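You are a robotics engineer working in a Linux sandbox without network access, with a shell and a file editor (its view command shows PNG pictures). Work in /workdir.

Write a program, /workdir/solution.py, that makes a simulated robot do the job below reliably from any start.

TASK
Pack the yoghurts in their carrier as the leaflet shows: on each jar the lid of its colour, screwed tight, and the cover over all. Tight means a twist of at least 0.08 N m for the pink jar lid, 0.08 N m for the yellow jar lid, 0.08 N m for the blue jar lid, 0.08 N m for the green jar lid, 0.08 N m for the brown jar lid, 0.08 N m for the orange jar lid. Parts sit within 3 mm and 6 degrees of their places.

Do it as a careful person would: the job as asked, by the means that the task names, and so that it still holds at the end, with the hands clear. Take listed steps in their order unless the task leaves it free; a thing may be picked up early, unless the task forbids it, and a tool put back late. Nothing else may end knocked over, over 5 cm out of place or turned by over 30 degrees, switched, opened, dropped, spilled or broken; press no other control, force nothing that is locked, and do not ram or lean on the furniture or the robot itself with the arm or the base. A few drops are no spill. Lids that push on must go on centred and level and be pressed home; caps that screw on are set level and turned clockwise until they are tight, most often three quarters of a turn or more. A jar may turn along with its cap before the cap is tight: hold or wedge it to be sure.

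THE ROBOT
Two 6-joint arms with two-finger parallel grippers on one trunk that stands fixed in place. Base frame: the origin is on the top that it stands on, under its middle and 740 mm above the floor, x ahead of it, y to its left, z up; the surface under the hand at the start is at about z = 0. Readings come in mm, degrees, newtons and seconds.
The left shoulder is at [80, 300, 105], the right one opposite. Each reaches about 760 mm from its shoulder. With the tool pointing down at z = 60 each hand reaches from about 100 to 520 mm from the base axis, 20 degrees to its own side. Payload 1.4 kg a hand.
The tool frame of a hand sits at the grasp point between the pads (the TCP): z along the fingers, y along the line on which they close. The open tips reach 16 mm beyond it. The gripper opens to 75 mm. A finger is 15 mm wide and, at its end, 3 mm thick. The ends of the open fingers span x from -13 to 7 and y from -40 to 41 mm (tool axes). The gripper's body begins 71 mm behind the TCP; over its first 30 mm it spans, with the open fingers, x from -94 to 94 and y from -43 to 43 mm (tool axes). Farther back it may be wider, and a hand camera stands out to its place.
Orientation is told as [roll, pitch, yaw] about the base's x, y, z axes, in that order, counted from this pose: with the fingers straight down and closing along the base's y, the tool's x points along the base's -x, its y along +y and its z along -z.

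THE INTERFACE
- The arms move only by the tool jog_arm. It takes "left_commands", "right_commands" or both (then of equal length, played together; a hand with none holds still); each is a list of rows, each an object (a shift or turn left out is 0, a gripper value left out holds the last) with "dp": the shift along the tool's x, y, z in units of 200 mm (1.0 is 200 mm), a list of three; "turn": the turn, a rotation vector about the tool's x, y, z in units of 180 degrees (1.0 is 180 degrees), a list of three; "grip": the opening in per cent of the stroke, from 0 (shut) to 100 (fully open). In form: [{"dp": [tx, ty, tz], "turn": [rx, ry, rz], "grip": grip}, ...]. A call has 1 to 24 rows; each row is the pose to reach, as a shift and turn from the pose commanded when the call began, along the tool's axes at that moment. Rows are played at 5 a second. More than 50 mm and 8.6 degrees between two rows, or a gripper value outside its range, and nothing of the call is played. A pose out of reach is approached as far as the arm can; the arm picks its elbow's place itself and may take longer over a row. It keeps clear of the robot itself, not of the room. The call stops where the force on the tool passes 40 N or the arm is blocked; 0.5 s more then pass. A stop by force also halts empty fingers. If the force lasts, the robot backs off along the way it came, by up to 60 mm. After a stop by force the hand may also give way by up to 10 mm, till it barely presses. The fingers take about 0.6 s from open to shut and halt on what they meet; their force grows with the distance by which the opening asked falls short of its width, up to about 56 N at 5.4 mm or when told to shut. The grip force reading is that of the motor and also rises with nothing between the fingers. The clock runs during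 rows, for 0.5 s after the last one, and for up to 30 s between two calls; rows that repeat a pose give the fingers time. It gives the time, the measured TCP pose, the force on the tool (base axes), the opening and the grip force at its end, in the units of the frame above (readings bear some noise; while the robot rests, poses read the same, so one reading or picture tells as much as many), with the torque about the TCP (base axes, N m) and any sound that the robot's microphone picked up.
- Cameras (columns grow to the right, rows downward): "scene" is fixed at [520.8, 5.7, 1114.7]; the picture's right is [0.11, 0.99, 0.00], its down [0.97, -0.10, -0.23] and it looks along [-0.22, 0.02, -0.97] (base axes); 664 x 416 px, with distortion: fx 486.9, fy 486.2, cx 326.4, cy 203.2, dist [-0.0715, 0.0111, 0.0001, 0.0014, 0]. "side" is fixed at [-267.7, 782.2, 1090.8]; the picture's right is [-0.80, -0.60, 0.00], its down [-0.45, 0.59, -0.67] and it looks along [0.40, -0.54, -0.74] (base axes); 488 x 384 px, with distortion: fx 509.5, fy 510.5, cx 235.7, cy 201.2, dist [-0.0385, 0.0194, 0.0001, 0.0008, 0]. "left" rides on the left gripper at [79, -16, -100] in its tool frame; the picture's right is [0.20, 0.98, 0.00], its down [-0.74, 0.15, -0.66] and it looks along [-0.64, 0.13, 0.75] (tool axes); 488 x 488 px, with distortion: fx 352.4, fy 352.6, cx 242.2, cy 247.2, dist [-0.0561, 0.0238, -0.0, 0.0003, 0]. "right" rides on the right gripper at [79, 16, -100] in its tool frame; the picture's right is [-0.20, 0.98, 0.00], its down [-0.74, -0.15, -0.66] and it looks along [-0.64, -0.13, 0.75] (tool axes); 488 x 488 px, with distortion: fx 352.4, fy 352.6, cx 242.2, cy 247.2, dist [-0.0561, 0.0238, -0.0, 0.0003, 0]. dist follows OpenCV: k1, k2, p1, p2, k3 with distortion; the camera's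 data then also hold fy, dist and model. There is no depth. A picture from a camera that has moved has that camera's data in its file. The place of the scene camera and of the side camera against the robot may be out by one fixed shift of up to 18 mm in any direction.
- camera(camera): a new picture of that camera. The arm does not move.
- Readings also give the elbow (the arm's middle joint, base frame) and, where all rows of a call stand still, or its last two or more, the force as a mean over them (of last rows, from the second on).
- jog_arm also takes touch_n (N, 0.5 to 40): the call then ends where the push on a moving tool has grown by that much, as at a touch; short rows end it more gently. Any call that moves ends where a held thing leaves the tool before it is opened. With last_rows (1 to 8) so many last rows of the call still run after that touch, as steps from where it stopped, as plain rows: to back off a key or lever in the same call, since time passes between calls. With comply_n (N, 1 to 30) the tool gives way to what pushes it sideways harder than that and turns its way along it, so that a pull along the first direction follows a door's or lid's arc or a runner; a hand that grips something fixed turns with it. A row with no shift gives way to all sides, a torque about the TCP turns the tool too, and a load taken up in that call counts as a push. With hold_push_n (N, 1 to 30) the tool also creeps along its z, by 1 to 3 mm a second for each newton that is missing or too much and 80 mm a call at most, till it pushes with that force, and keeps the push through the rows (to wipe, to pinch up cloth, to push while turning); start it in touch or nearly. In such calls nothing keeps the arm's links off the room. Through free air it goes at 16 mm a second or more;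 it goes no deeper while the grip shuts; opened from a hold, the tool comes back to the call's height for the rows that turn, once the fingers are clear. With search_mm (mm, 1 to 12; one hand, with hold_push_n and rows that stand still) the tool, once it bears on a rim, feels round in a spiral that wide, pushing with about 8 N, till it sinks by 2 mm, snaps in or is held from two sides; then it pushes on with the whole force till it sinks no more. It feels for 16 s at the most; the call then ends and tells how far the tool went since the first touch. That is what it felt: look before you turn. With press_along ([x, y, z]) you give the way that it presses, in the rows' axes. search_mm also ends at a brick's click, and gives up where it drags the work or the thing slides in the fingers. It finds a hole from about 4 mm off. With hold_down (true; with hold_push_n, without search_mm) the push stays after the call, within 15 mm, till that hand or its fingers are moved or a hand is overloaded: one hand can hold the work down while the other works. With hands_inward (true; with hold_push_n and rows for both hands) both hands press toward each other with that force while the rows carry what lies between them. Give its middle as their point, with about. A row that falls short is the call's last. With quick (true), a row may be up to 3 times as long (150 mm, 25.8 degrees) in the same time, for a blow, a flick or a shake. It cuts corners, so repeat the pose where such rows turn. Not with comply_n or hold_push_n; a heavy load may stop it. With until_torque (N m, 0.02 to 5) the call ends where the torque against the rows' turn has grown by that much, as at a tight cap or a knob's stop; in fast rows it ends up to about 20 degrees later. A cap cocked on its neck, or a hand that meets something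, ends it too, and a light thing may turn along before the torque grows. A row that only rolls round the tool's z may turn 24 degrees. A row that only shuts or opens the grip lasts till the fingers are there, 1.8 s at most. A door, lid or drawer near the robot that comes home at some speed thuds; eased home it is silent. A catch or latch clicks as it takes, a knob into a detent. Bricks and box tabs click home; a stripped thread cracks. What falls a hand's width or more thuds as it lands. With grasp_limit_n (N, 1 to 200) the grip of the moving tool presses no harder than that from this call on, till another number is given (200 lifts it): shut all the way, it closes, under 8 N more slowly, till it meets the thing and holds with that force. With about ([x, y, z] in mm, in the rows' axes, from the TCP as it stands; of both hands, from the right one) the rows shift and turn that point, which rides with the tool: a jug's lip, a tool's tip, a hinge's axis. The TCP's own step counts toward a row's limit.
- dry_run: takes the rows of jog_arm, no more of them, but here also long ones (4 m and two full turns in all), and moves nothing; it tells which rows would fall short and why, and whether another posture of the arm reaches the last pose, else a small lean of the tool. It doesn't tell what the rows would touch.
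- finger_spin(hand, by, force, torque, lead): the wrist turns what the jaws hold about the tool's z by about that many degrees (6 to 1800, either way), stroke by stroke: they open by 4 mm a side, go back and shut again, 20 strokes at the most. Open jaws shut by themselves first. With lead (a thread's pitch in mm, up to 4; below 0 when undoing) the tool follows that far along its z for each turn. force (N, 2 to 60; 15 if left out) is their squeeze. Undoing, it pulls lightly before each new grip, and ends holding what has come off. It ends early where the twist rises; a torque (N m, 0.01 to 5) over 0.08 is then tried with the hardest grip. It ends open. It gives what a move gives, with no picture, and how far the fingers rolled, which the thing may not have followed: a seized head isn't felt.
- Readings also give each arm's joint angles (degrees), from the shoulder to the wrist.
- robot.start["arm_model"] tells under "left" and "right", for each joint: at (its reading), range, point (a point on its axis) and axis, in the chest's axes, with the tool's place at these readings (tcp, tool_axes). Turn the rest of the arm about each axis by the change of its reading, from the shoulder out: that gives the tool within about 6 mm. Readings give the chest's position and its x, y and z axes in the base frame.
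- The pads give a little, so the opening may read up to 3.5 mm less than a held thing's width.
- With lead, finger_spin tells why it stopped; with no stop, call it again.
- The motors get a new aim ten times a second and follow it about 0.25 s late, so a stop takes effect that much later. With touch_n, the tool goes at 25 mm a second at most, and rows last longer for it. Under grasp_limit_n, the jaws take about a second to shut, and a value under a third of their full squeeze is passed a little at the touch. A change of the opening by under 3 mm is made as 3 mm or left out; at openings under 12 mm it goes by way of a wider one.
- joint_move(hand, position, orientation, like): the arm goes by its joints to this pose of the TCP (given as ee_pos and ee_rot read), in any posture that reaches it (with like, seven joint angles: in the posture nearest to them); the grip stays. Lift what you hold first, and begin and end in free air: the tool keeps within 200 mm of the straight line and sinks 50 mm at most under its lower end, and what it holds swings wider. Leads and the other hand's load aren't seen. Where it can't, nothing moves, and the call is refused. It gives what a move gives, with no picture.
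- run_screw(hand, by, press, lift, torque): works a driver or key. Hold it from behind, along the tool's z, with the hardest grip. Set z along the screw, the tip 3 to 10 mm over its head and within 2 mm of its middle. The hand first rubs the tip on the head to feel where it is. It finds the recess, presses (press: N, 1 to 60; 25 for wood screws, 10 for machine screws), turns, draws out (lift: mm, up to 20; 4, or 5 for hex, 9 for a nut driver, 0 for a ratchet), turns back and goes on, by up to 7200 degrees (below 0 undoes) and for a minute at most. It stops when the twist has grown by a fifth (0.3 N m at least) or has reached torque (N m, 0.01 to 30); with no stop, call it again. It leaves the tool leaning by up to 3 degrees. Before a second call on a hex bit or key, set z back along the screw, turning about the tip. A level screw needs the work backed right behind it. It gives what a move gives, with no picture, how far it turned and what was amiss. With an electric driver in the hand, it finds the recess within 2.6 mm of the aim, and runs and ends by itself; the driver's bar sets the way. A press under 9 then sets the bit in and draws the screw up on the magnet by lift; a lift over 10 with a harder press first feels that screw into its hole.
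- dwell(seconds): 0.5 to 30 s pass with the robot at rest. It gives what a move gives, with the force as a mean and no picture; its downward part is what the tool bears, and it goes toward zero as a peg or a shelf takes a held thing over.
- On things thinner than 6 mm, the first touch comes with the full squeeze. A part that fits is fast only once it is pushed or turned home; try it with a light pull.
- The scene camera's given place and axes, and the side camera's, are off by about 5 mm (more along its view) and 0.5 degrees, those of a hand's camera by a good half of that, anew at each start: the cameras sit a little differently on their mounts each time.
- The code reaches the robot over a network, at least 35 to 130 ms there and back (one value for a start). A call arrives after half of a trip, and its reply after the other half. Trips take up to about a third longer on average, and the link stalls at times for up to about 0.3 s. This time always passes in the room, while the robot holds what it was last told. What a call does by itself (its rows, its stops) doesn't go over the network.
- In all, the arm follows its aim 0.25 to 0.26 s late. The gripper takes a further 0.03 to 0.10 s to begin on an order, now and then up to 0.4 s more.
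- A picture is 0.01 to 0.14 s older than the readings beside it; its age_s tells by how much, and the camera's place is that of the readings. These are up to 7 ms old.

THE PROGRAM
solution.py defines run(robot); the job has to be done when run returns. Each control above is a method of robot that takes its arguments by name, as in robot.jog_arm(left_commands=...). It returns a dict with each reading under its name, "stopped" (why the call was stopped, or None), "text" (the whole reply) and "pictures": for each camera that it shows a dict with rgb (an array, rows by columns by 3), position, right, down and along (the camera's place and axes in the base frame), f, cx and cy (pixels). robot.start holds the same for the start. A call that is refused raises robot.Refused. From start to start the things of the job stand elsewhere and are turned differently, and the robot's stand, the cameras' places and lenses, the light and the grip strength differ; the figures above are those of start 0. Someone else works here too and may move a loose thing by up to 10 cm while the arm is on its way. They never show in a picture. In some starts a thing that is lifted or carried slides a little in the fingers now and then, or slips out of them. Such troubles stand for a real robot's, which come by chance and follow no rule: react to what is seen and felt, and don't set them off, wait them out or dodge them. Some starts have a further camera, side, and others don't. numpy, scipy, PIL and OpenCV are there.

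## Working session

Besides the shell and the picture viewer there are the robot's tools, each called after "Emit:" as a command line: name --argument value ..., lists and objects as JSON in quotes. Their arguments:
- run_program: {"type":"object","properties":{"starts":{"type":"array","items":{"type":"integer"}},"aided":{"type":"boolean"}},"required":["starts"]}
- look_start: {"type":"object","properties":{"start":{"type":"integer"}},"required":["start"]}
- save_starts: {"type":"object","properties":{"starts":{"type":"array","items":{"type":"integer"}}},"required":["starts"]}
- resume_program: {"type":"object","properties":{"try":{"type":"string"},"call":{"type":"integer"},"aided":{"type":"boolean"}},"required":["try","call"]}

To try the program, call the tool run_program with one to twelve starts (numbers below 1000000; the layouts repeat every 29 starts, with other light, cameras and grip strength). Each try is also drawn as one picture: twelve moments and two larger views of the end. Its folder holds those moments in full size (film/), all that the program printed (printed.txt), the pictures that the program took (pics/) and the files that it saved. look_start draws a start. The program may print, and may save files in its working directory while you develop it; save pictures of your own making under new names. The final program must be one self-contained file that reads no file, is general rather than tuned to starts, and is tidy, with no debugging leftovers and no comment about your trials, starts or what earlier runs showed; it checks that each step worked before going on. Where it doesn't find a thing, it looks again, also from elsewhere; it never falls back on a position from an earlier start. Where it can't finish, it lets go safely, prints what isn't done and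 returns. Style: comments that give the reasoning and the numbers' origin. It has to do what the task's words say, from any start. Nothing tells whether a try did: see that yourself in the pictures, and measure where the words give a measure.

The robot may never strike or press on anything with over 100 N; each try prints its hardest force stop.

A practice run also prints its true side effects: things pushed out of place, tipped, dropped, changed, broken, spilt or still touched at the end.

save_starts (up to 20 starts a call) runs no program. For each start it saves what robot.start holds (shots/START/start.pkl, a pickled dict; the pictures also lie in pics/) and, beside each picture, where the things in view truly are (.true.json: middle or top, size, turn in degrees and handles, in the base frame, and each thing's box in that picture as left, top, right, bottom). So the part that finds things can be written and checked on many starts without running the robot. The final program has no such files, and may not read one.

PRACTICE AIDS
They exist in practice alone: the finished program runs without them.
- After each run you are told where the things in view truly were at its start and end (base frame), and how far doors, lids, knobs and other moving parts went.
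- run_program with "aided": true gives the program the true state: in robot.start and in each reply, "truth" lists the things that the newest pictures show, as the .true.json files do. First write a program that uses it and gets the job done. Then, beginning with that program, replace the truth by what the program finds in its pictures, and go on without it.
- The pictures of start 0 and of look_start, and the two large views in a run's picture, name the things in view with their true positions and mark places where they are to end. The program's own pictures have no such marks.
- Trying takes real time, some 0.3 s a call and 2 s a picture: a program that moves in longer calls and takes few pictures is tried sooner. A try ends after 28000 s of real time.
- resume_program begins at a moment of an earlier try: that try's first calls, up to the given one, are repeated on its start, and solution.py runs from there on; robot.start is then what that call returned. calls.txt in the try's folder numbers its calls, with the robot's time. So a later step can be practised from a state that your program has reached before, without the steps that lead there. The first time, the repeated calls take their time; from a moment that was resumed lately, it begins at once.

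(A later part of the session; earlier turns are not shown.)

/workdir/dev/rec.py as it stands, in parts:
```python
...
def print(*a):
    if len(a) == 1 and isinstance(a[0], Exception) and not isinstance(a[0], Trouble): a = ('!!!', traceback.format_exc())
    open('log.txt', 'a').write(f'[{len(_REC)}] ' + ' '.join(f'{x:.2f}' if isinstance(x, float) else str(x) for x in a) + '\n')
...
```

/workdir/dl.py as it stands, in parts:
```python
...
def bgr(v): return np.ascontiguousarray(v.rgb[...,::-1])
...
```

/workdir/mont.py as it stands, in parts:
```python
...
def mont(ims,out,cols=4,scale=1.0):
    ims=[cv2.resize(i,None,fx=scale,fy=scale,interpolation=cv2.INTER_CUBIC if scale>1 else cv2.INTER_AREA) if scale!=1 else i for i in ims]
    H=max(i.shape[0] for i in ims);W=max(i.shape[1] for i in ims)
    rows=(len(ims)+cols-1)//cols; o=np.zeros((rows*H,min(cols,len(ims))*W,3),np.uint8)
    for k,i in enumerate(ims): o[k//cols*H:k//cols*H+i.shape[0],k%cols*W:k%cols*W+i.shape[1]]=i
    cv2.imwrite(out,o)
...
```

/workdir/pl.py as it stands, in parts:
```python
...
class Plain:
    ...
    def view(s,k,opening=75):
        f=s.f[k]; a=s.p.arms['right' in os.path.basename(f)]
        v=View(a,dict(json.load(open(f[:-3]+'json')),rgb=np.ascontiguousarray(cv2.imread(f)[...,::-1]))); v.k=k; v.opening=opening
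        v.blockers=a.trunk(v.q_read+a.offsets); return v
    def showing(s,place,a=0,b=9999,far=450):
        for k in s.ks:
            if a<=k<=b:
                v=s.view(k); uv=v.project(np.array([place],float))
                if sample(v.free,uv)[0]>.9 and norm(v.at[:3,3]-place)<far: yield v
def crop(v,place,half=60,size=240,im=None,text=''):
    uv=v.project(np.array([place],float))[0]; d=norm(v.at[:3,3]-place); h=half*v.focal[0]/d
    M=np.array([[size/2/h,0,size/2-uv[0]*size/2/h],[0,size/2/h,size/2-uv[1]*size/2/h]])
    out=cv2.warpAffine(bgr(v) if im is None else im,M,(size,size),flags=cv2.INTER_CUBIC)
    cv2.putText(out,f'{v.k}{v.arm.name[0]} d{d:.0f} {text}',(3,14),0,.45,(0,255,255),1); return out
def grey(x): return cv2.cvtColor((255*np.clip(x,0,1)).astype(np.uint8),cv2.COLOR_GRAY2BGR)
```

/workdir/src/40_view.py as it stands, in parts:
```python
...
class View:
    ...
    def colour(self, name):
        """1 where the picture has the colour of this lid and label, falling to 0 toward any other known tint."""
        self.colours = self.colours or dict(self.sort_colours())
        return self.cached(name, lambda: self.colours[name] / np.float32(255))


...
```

View /workdir/m247.png

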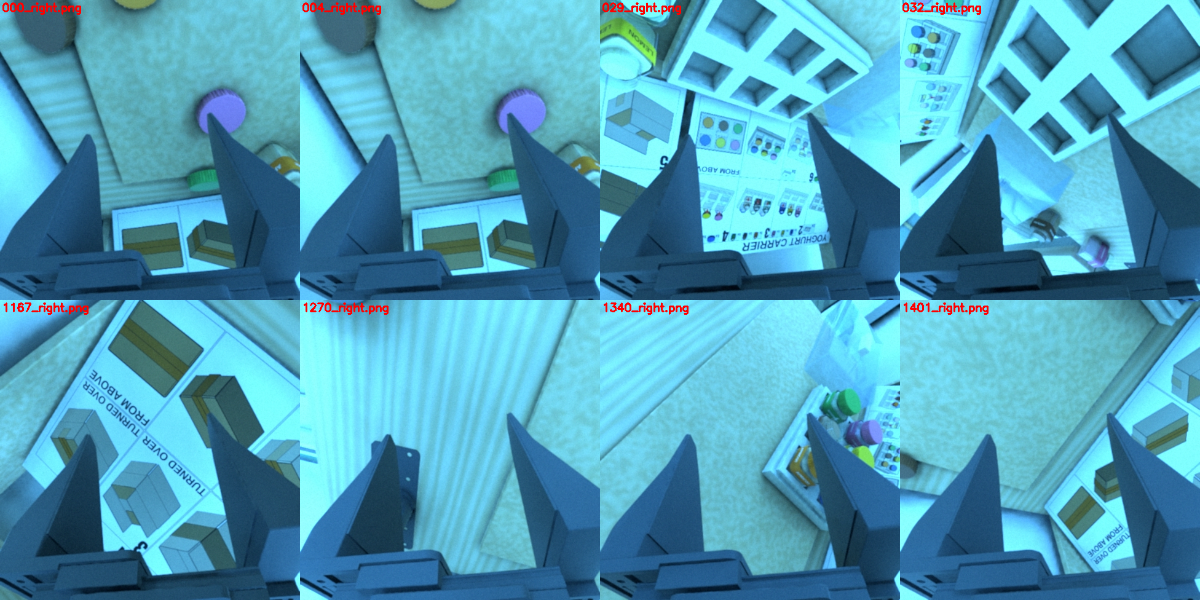

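```bash
cd /workdir; cat src/80_pack.py
```

```text
# ---------------------------------------------------------------- doing the job

RIM = {'jar': 30., 'lid': 10.5, 'cover': 10.}   # how high over its seat each kind stands if it misses the opening
ENTRY = {'jar': 18., 'lid': 0., 'cover': -4.}   # the height first aimed at: the soft arm then pushes with 5 N at most
STUCK = {'jar': 25., 'lid': 7.5, 'cover': 4.}   # a lid that has gone over the neck rests on the thread, at 4.5
STALL = .15                                     # N m; a stroke stops when the torque has grown by this much
FIRM = .17                                      # N m; the 0.08 that the task asks for, plus the wrist's own friction
THREAD = 455.                                   # as measured, a lid gets tight after so many degrees
POCKET_PLAY = 4.5                               # and its jar then turns along by so many, until the pocket stops it
STROKE = np.arange(3.75, 180, 7.5)              # the turns of a stroke's rows; the first step also takes up the lag
EMPTY = 6.                                      # fingers closer than this hold nothing


def thread_height(lid):
    return max(1 - lid.turned / THREAD, 0) * (LID_LOOSE - LID_TIGHT)


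def succeeds(step, *arguments):
    """A fit to a useless picture can also fail in the arithmetic, and that is a setback like any other."""
    try:
        step(*arguments)
    except (Trouble, ArithmeticError, LookupError, ValueError, cv2.error) as trouble:
        print(trouble)
        return False
    return True


class Packer(Tracker):
    """Brings each thing to its seat, looking before every step and checking after it."""

    def seat(self, thing):
        return self.carrier.at @ seat_of(thing)

    def height(self, arm):
        """How high over its seat the held thing is."""
        return (inv(self.seat(arm.held)) @ arm.tool @ arm.grip)[2, 3]

    def is_seated(self, thing, at):
        """A jar that is not home is off by a centimetre or more, and one on its head shows its band that much too
        low. If the cover is not home, a corner of it stands that much too high."""
        off = inv(self.seat(thing)) @ at
        if thing is self.cover:
            return norm(off[:2, 3]) < 7 and off[2, 3] + abs(off[2, :2]) @ COVER_HALF[:2] < 6
        return norm(off[:2, 3]) < 8 and abs(off[2, 3]) < 6 and tilt(off) < 8

    def check_surroundings(self, place):
        for thing in self.room.things:
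            if thing.doubted and thing.at is not None and min(p.distance(place) for p in thing.prisms()) < 170:
                raise Trouble(f'the {thing.name} is not where it was')

    def check_carrier(self, view):
        if not self.track_carrier(view):
            self.carrier.doubt()
        if self.carrier.doubted:
            raise Trouble('the carrier is not where it was')

    def holder(self, thing):
        return next((arm for arm in self.arms if arm.held is thing), None)

    def check_hold(self, arm, squarely=True):
        """A thing that was taken askew, or has slid to its neck, can still be carried and set down."""
        thing = arm.held
        if arm.width < EMPTY:
            raise Trouble(f'the {thing.name} is not in the hand')
        if not arm.holds_squarely and squarely:
            raise Trouble(f'the {thing.name} is not held squarely')
        if arm.holds_squarely and thing.askew(arm.grip) > 4:
            arm.grip = thing.squared(arm.grip)

    def release(self, arm, opening):
        thing, at = arm.held, arm.tool @ arm.grip
        arm.set_opening(opening)
        arm.held, thing.at = None, at

    def shut(self, arm, thing):
        grip = inv(arm.tool) @ thing.at
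        arm.set_opening(0, grasp_limit_n=GRASPS[thing.kind].force)
        arm.held, arm.grip, thing.at = thing, shift(y=-grip[1, 3]) @ grip, None         # shutting has centred it
        if not arm.holds_squarely and (thing.askew(grip) < 5 or arm.width < 44):
            self.release(arm, opening_for(thing, grip))
            thing.doubted = thing.seat is None
            raise Trouble(f'the fingers did not shut on the {thing.name} as they should')
        self.check_hold(arm, False)

    def grasp(self, arm, thing, grasp):
        """Takes the hand from the standoff to its grasp and shuts it there. The last look may have shown that there
        is less room than was planned for, and then the grasp gives way a little."""
        aside, back, pitch = changes = combinations((0, -3, 3), (0, 2), (0, -5, 5))
        tools = thing.at @ grasp @ shift(0, aside, -back) @ turn(1, pitch)
        costs = way_costs(self.room, arm, thing, tools, BACKING_OUT[:2], opening_for(thing, inv(grasp)))
        if np.isinf(costs.min()):
            raise Trouble(f'the way to the {thing.name} is not free')
        arm.steer(tools[np.argmin(costs + 1.2 * np.count_nonzero(changes, 0))])
        self.shut(arm, thing)

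    def take(self, arm, thing, grasp, views):
        self.travel(arm, arm.solve(thing.at @ grasp @ shift(z=-STANDOFF)), opening_for(thing, inv(grasp)))
        for leeway in 10, 5:
            before, views = thing.at, views + [self.shoot(arm)]
            if not self.track(thing, views) or norm((thing.at - before)[:3, 3]) > leeway:
                thing.doubt()
            self.check_surroundings(before[:3, 3])
            arm.steer(thing.at @ grasp @ shift(z=-30), 4)
        self.grasp(arm, thing, grasp)
        if thing is self.cover:
            arm.nudge(z=50, step=8)
        else:
            arm.nudge(z=12, step=6)
            arm.straight(arm.forward(arm.q_aim) @ shift(z=12 - STANDOFF))
        view = self.look_at_load(arm)
        if view and thing.kind == 'jar':
            arm.grip = inv(view.tool) @ self.weigh_mouth(thing, view.tool @ arm.grip, [view])

    def look_at_load(self, arm):
        """Gives the view, if it shows the held lid or jar well."""
        self.check_hold(arm, False)
        view = None if arm.has_cover else self.shoot(arm)
        return view if view and self.track_held(view) else None

    def let_go(self, arm, opening):
        """Eases the strain in the soft arm first, or the hand would jump as it opens."""
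        arm.held.doubts = 0
        arm.straight(arm.tool)
        self.release(arm, opening)
        arm.straight(arm.tool @ shift(z=-STANDOFF))

    def set_down(self, arm, at):
        thing = arm.held
        self.travel(arm, arm.solve(shift(z=8) @ at @ inv(arm.grip) @ shift(z=10 - STANDOFF)))
        self.look_at_load(arm)
        self.check_surroundings(at[:3, 3])
        arm.steer(shift(z=14) @ at @ inv(arm.grip))
        arm.nudge(z=-24 if thing.kind == 'jar' else -20, step=5)        # a jar's weight has to leave the arm too
        self.let_go(arm, opening_for(thing, arm.grip))
        thing.at = at

    def watch_cover(self, holder, guess):
        """The cover fills the picture of the hand that holds it, so the other arm looks at it and the carrier,
        from another side in each attempt. Once the cover is down it hides the carrier."""
        watcher = next(arm for arm in self.arms if arm is not holder)
        seat = self.seat(self.cover)[:3, 3]
        views = [] if watcher.parked else [self.shoot(watcher)]
        for _ in range(3):
            if not views:
                views = self.look_closely(seat + 15 * UP, self.cover, self.watched_from, watcher)
                self.watched_from += [view.at[:3, 3] for view in views]
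            if views:
                if guess[2, 3] > seat[2] + 40:
                    self.check_carrier(views[0])
                at = self.track_cover(views.pop(), guess, holder.tool if holder.held else None)
                if at is not None:
                    return at
        raise Trouble('the cover was not seen over the carrier')

    def look_at_work(self, arm):
        """One picture shows both the held thing and the carrier, so that the errors of the arm that takes it cancel."""
        self.check_hold(arm)
        if arm.has_cover:
            arm.grip = inv(arm.tool) @ self.watch_cover(arm, arm.tool @ arm.grip)
        else:
            view = self.shoot(arm)
            self.track_held(view)
            self.check_carrier(view)

    def over_seat(self, arm, turned, height):
        """The tool's pose when it holds its thing so high over the seat, and turned so far against it."""
        return self.seat(arm.held) @ shift(z=height) @ turn(2, turned) @ inv(arm.grip)

    def approach(self, arm, turned):
        """Brings the held thing over its seat, with a look at the carrier from a safe height first."""
        hover = HOVER[arm.held.kind]
        lookouts = raised(arm.solve(self.over_seat(arm, turned, hover)), np.arange(2, 24, 2))
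        good = (altitude(arm, lookouts, arm.load()) > SAFE_HEIGHT + 4) & (arm.slack(lookouts) > 0)
        self.travel(arm, lookouts[np.argmax(good)])
        self.look_at_work(arm)
        self.move(arm, arm.solve(self.over_seat(arm, turned, hover)))
        self.line_up(arm, turned, hover)

    def line_up(self, arm, turned, height):
        """What is left after this is small enough to be put right on the way down."""
        for _ in range(3):
            arm.settle(self.over_seat(arm, turned, height))
            self.look_at_work(arm)
            off = untwist(inv(self.over_seat(arm, turned, height) @ arm.grip) @ arm.tool @ arm.grip)
            if norm(off[:2]) < 3 and norm(off[3:]) < 2:
                return

    def sink(self, arm, turned, height):
        arm.glide([self.over_seat(arm, turned, z) for z in np.linspace(self.height(arm), height, 4)])

    def feel_round(self, arm):
        """Rubs the thing round on the rim. The circles are wide, as friction keeps it some 5 mm behind its aim."""
        share = np.arange(1, 49) / 48
        radius, way = 10 * np.sin(np.pi * share), 4 * 2 * np.pi * share
        middle = pose(p=(arm.tool @ arm.grip)[:3, 3])
        moves = shift(radius * np.cos(way), radius * np.sin(way)) @ turn(2, .25 * radius * np.sin(2.5 * way))
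        q = arm.solve(middle @ moves @ inv(middle) @ arm.forward(arm.q_aim))
        if np.isfinite(q).all():
            arm.follow_rows(arm.clamp(q))

    def insert(self, arm, turned):
        thing = arm.held
        self.sink(arm, turned, ENTRY[thing.kind])
        if self.height(arm) > STUCK[thing.kind]:
            self.feel_round(arm)
        if self.height(arm) > STUCK[thing.kind] and not arm.has_cover:
            raise Trouble(f'the {thing.name} stands on the rim')

    def seat_jar(self, arm, turned):
        """A jar that is more than half way in can't go astray, and is let go even if the grip holds it a bit askew."""
        jar = arm.held
        self.insert(arm, turned)
        arm.nudge(z=-self.height(arm) - 6, step=5)
        if self.height(arm) > 12:               # it may have slid down in the fingers
            self.look_at_work(arm)
        if self.height(arm) > 12:
            raise Trouble(f'the {jar.name} sticks in its pocket')
        self.let_go(arm, 62)
        view = self.shoot(arm)
        self.track_carrier(view)
        jar.at = self.seat(jar) @ turn(2, turned)
        if refit(jar, jar.at, [view], staying_near(jar.at, 1.5, 1), self.in_the_way(jar), (3, 2, 1))[1] < .4:
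            jar.doubted = True
            raise Trouble(f'the {jar.name} is not seen in its pocket')
        jar.seat = seat_of(jar)

    def seat_cover(self, arm, turned):
        self.insert(arm, turned)
        self.look_at_work(arm)
        if not self.is_seated(self.cover, arm.tool @ arm.grip):
            self.feel_round(arm)
            self.look_at_work(arm)
        if not self.is_seated(self.cover, arm.tool @ arm.grip):
            raise Trouble('the cover is not down on the carrier')
        self.let_go(arm, FULL_OPENING)
        self.cover.at = self.watch_cover(arm, self.cover.at)
        if not self.is_seated(self.cover, self.cover.at):
            raise Trouble('the cover did not stay down')
        self.cover.seat = seat_of(self.cover)

    def arc(self, arm, lid, start, angles):
        """Joint angles that take the tool from a pose clockwise round a lid's axis, as far as there is room."""
        seat = self.seat(lid)
        tools = seat @ turn(2, -angles) @ inv(seat) @ start
        q = arm.solve(tools)
        gap = self.room.clearance(arm, q, GRASPS['lid'].opening, ignore=[lid, self.jars[lid.colour]])
        return q[np.cumprod((gap > 0) & (arm.slack(arm.solve(tools @ shift(z=-STANDOFF))) > -1)) > 0]

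    def stroke(self, arm):
        """The rows of a clockwise stroke. It aims 3 mm low, to push lightly and to follow the lid down its thread."""
        seat = self.seat(arm.held)
        start = inv(seat) @ arm.tool
        start[:3, 3] -= (*(start @ arm.grip)[:2, 3], 3)
        return self.arc(arm, arm.held, seat @ start, STROKE)

    def swing_back(self, arm):
        """Opens the fingers, goes back round the lid and takes it again."""
        lid, grasp = arm.held, inv(arm.grip)
        middle = inv(self.seat(lid)) @ arm.tool @ arm.grip
        expected = thread_height(lid)
        lid.at = self.seat(lid) @ shift(z=np.clip(middle[2, 3], expected - 2, expected + 2)) @ turn(2, heading(middle))
        q = self.arc(arm, lid, lid.at @ grasp, -STROKE[STROKE < 60 + max(THREAD - lid.turned, 0)])
        arm.held = None
        arm.set_opening(GRASPS['lid'].opening)
        if len(q) < 4:
            raise Trouble(f'there is no room to turn the {lid.name}')
        lid.at = lid.at @ turn(2, STROKE[len(q) - 1])
        arm.follow_rows(q)
        arm.steer(lid.at @ grasp, 2.5)
        self.shut(arm, lid)

    def tighten(self, arm):
        """Turns the lid until it resists firmly at the end of two strokes in a row. The wrist's friction can feign a
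        stop, so only short strokes that run to their end count. They can't harm the thread, as the pads slip at about
        0.25 N m. A lid that resists well before the thread's end has to do so again in a fresh grip."""
        lid, firm, stopped = arm.held, 0, None
        for _ in range(30):
            short = stopped or firm
            if len(self.stroke(arm)) < (2 if short else 4) or firm == 2:
                self.swing_back(arm)
            q, before = self.stroke(arm), arm.tool
            if len(q) < 2:
                break
            stopped = arm.play(q[[0, 1, 1]]) if short else arm.play(q, until_torque=STALL)
            lid.turned += wrap(-heading(arm.tool @ inv(before)) - 90, 360) + 90
            self.check_hold(arm)
            firm = firm + 1 if not stopped and arm.reading('wrist_torque')[2] > FIRM else 0
            if firm > (1 if lid.turned > THREAD - 30 else 3):
                lid.tight, seat = True, self.seat(lid)
                arm.straight(seat @ turn(2, POCKET_PLAY) @ inv(seat) @ arm.tool)        # squares the jar again
                return self.let_go(arm, GRASPS['lid'].opening)
            if lid.turned > 2 * THREAD:
                lid.seat, lid.turned = None, 0.
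                raise Trouble(f'the {lid.name} does not catch on its thread')
        raise Trouble(f'the {lid.name} does not get tight')

    def seat_lid(self, arm, turned):
        self.insert(arm, turned)
        arm.held.seat = seat_of(arm.held)
        self.tighten(arm)

    def regrip_lid(self, lid):
        """Takes a lid that is on its jar in the way that allows the longest stroke."""
        options, grasps = [], GRASPS['lid']
        for arm in self.arms:
            costs = way_costs(self.room, arm, lid, variants(lid, self.seat(lid)[None], grasps.poses)[0], BACKING_OUT,
                              grasps.opening)
            costs += grasps.costs[:, None] + 4 * crowding(stroke_steps(costs), 12) + arm.parked
            grasp, turned = np.unravel_index(np.argmin(costs), costs.shape)
            options.append((costs.min(), arm, variants(lid, pose()[None], grasps.poses)[0, grasp, turned]))
        _, arm, grasp = min(options, key=lambda option: option[0])
        self.travel(arm, arm.solve(self.seat(lid) @ grasp @ shift(z=-STANDOFF)), grasps.opening)
        self.check_carrier(self.shoot(arm))
        lid.at = self.seat(lid) @ shift(z=thread_height(lid))
        self.grasp(arm, lid, grasp)
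        return arm

    def fetch(self, plan):
        """Takes a thing from where it lies, after a look by the arm that is to take it and from another side."""
        thing = plan.thing
        arm, grasp = plan.pick() or (None, None)
        camera = [] if arm is None else [(thing.at @ grasp @ shift(z=-STANDOFF) @ told_eye(arm.side))[:3, 3]]
        views = self.locate(thing, arm, camera)
        choice = plan.pick()
        if choice is not None:
            thing.tried.append((choice[0], thing.at @ choice[1]))
            self.take(choice[0], thing, choice[1], views)
            thing.tried.clear()
        return choice and choice[0]

    def deliver(self, arm, plan, may_pack):
        thing, (packs, at) = arm.held, plan.place(arm, may_pack and arm.holds_squarely)
        if at is None:
            raise Trouble(f'there is no place for the {thing.name}')
        if not packs:
            return self.set_down(arm, at)
        turned = heading(inv(self.seat(thing)) @ at)
        self.approach(arm, turned)
        {'jar': self.seat_jar, 'lid': self.seat_lid, 'cover': self.seat_cover}[thing.kind](arm, turned)

    def make_room(self, thing, setbacks):
        """Sets aside a loose thing without which this one could be taken."""
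        loose = [other for other in self.room.things if other not in (thing, self.carrier) and other.seat is None
                 and other.at is not None and norm((other.at - thing.at)[:3, 3]) < 260]
        for other in sorted(loose, key=lambda other: norm((other.at - thing.at)[:3, 3])):
            at, other.at = other.at, None
            helps = Plan(self.room, thing, self.seat(thing)).pick()
            other.at = at
            plan = Plan(self.room, other, None, setbacks, thing.at[:3, 3])
            if helps and plan.pick() and self.fetch(plan):
                return self.deliver(self.holder(other), plan, False)
        raise Trouble(f'there is no way to take the {thing.name}')

    def empty_hands(self, setbacks, but=None):
        for arm in self.arms:
            if arm.held not in (None, but):
                self.deliver(arm, Plan(self.room, arm.held, None, setbacks), False)

    def back_off(self, arm):
        """After trouble the hand rises. It first lets go of a lid that is on its thread, which would take the jar
        along, and opens if it has lost its load."""
        thing = arm.held
        if thing and thing.seat is not None:
            self.release(arm, GRASPS[thing.kind].opening)
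        elif thing:
            arm.set_opening(0, grasp_limit_n=GRASPS[thing.kind].force)
            if arm.width < EMPTY:
                self.release(arm, 40)
                thing.at[2, 3], thing.doubted, thing.evidence = min(thing.at[2, 3], 60), True, 0.
        start, shares = arm.tool, np.array([.3, .6, 1])
        if altitude(arm, arm.q, arm.load()) < SAFE_HEIGHT:
            for up, back in ([(68, 0)] if arm.has_cover else []) + (
                    [(40, 0), (25, 20), (0, 40)] if arm.held else [(0, 45), (20, 25), (30, 0)]):
                q = arm.solve(shift(z=up * shares) @ start @ shift(z=-back * shares))
                if (arm.slack(q) > 0).all():
                    return arm.play(arm.rows_along([arm.q_aim, arm.solve(start), *q], 12))

    def persist(self, step, done, attempts):
        """Repeats a step, which is told the number of setbacks so far, until something is done."""
        setbacks = 0
        for _ in range(attempts):
            if not done() and not succeeds(step, setbacks):
                setbacks += 1
                for arm in self.arms:
                    succeeds(self.back_off, arm)

    def advance(self, thing, setbacks):
        """Does whatever comes next on a thing's way into the carrier."""
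        self.review()
        self.empty_hands(setbacks, but=thing)
        if thing.seat is not None:
            return self.tighten(self.regrip_lid(thing))
        arm = self.holder(thing)
        if not arm and thing.at is None:
            self.locate(thing)
        if not arm and thing.kind != 'lid' and self.is_seated(thing, thing.at):
            thing.seat = seat_of(thing)
            return
        plan = Plan(self.room, thing, self.seat(thing), setbacks)
        thing.misses = thing.misses + 1 if arm else 0
        arm = arm or self.fetch(plan)
        if not arm:
            return self.make_room(thing, setbacks)
        self.deliver(arm, plan, thing.misses < (6 if arm.has_cover else 3))        # then a fresh grip may help

    def pack(self, thing):
        thing.losses = 0
        self.persist(lambda setbacks: self.advance(thing, setbacks), lambda: thing.done or thing.losses > 1, 14)
        self.carrier.doubts = 0

    def pack_all(self):
        """In the leaflet's order: the jars, their lids, the cover. What fails gets a second chance before the next
        stage, as it may be easier once its neighbours are gone."""
        for stage in self.jars, self.lids:
            for thing in 2 * list(stage.values()):
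                if not thing.done and (stage is self.jars or self.jars[thing.colour].done):
                    self.pack(thing)
        if all(lid.done for lid in self.lids.values()):
            self.pack(self.cover)

    def finish(self):
        """Leaves the hands empty and out of the way."""
        self.persist(self.empty_hands, lambda: len(self.free_arms()) == len(self.arms), 6)
        for arm in self.free_arms():
            self.persist(lambda _: self.park(arm), lambda: arm.parked, 3)


def run(robot):
    packer = Packer(robot)
    packer.persist(lambda _: packer.survey(), lambda: packer.room.board is not None, 2)
    if packer.room.board is not None:
        packer.pack_all()
    packer.finish()
    undone = [thing.name for thing in (*packer.jars.values(), *packer.lids.values(), packer.cover) if not thing.done]
    print('Not done: ' + ', '.join(undone) if undone else 'All is packed.')
```

```bash
cd /workdir; cat > x12.py <<'E'
from pl import *
r=Plain('026_start313')
P=(386-3,-4,61); vs=list(r.showing(P,far=330,a=300)); print([v.k for v in vs]); ims=[]
vs=[v for v in vs if v.k>400]
for v in vs[::max(1,len(vs)//32)][:32]: ims+=[crop(v,P,size=200),crop(v,P,size=200,im=grey(v.colour('orange')))]
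mont(ims,'m248.png',8)
E
python3 x12.py
```

```text
[338, 342, 348, 464, 485, 487, 491, 543, 557, 565, 599, 609, 847, 854, 857, 860, 862, 865, 872, 877, 880, 890, 892, 921, 926, 929, 960, 962, 975, 981, 983, 991, 999, 1012, 1086, 1088, 1096, 1121, 1123, 1137, 1140, 1213, 1218, 1368, 1373]
```

View /workdir/m248.png

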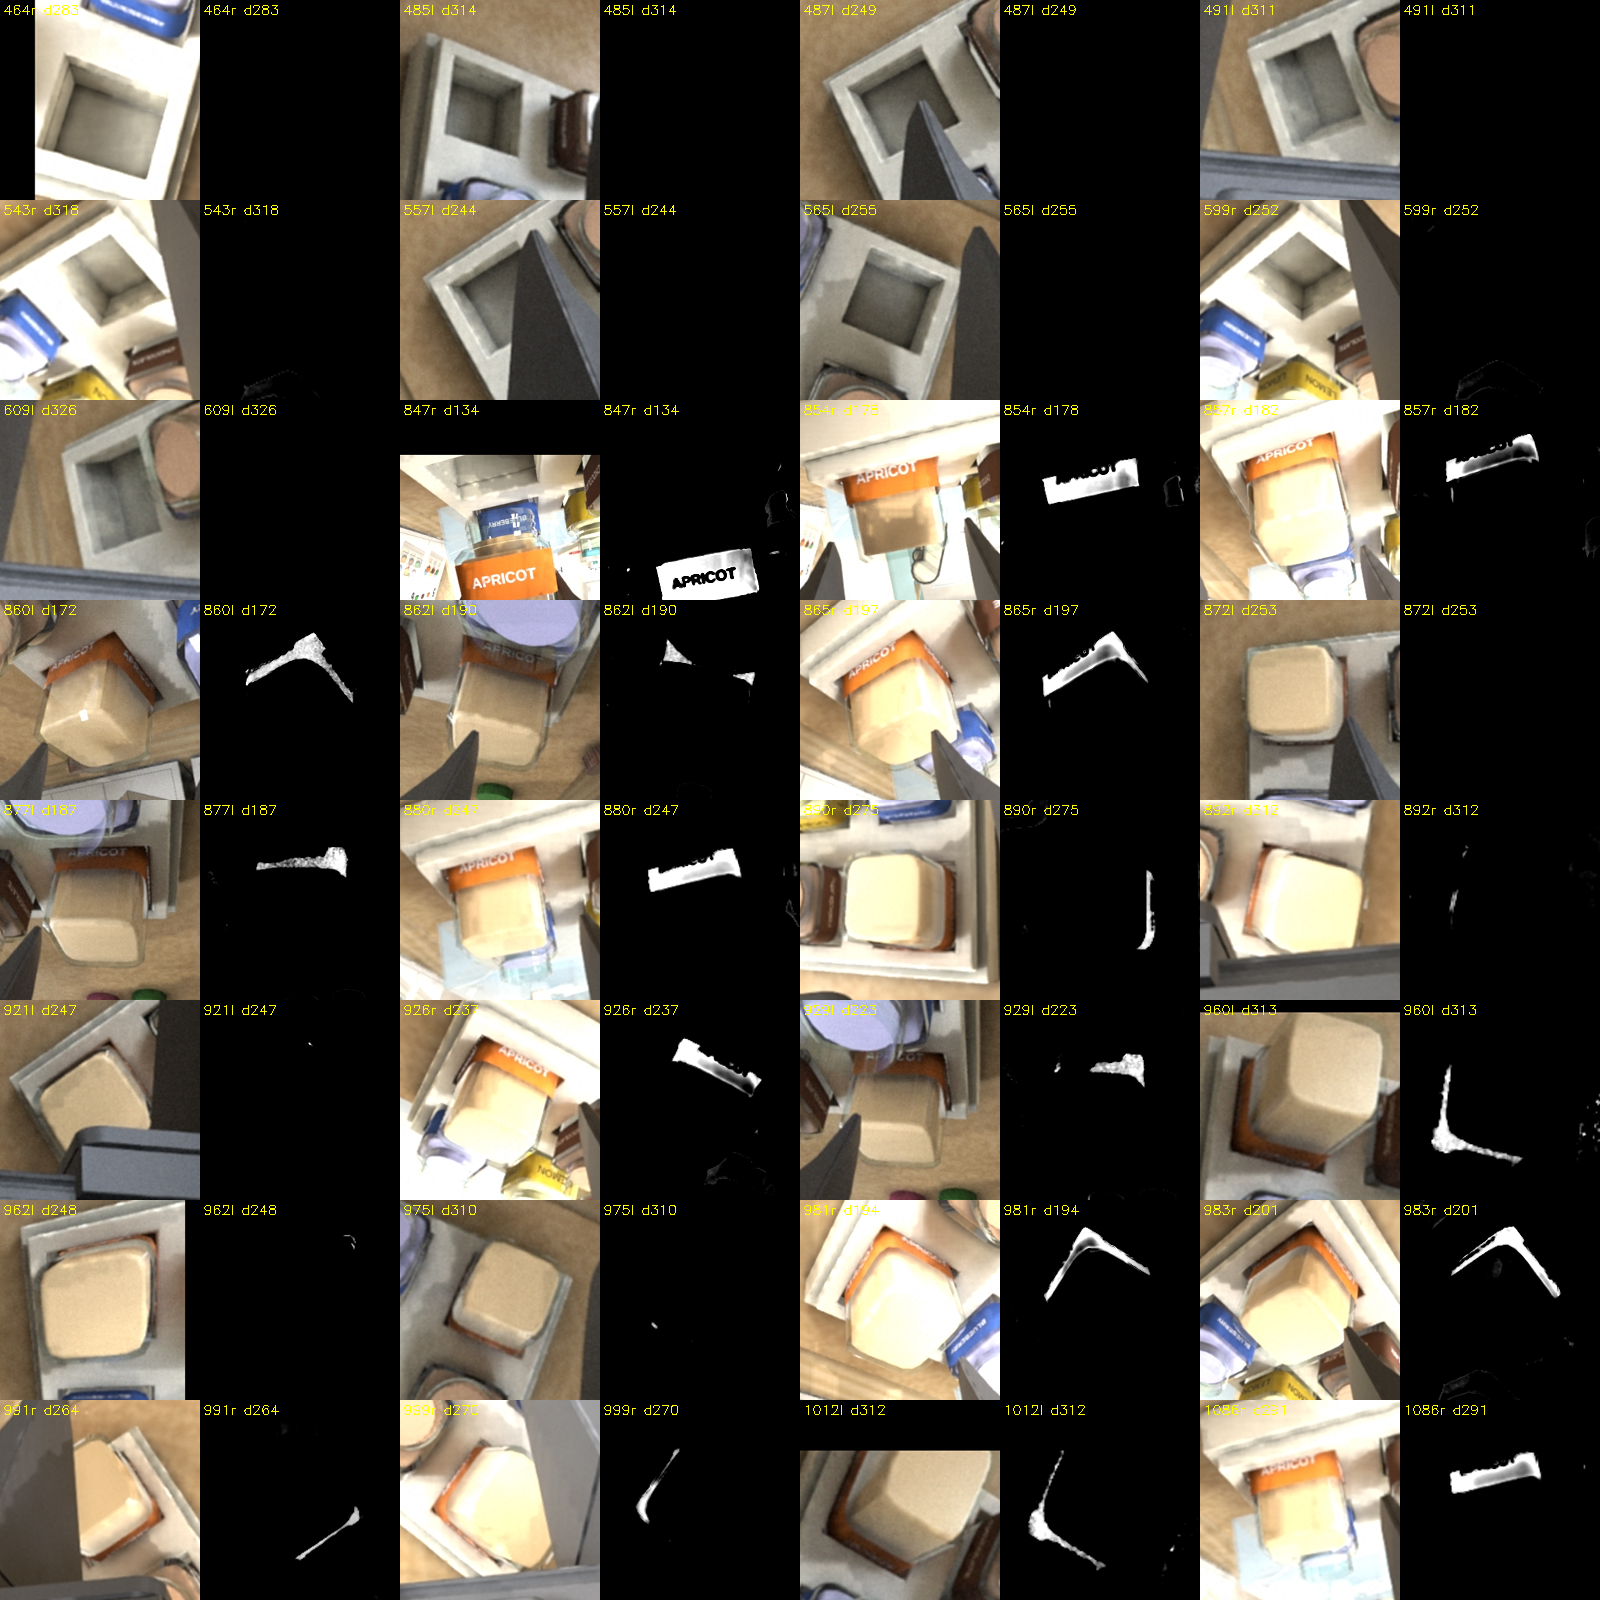

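```bash
cd /workdir; cat > x13.py <<'E'
from pl import *
r=Plain('026_start313')
ks=[k for k in r.ks if 440<=k<=854]; print(len(ks)); ims=[]
for k in ks:
    v=r.view(k); m=cv2.morphologyEx((v.colour('orange')*v.free>.5).astype(np.uint8),cv2.MORPH_OPEN,np.ones((3,3)))
    n,_,st,mid=cv2.connectedComponentsWithStats(m)
    im=cv2.resize(bgr(v),(200,200),interpolation=cv2.INTER_AREA); cv2.putText(im,f'{k}{v.arm.name[0]}',(3,196),0,.5,(0,255,255),1); ims.append(im)
mont(ims[:64],'m249.png',8); mont(ims[64:],'m250.png',8)
E
python3 x13.py
```

```text
152
```

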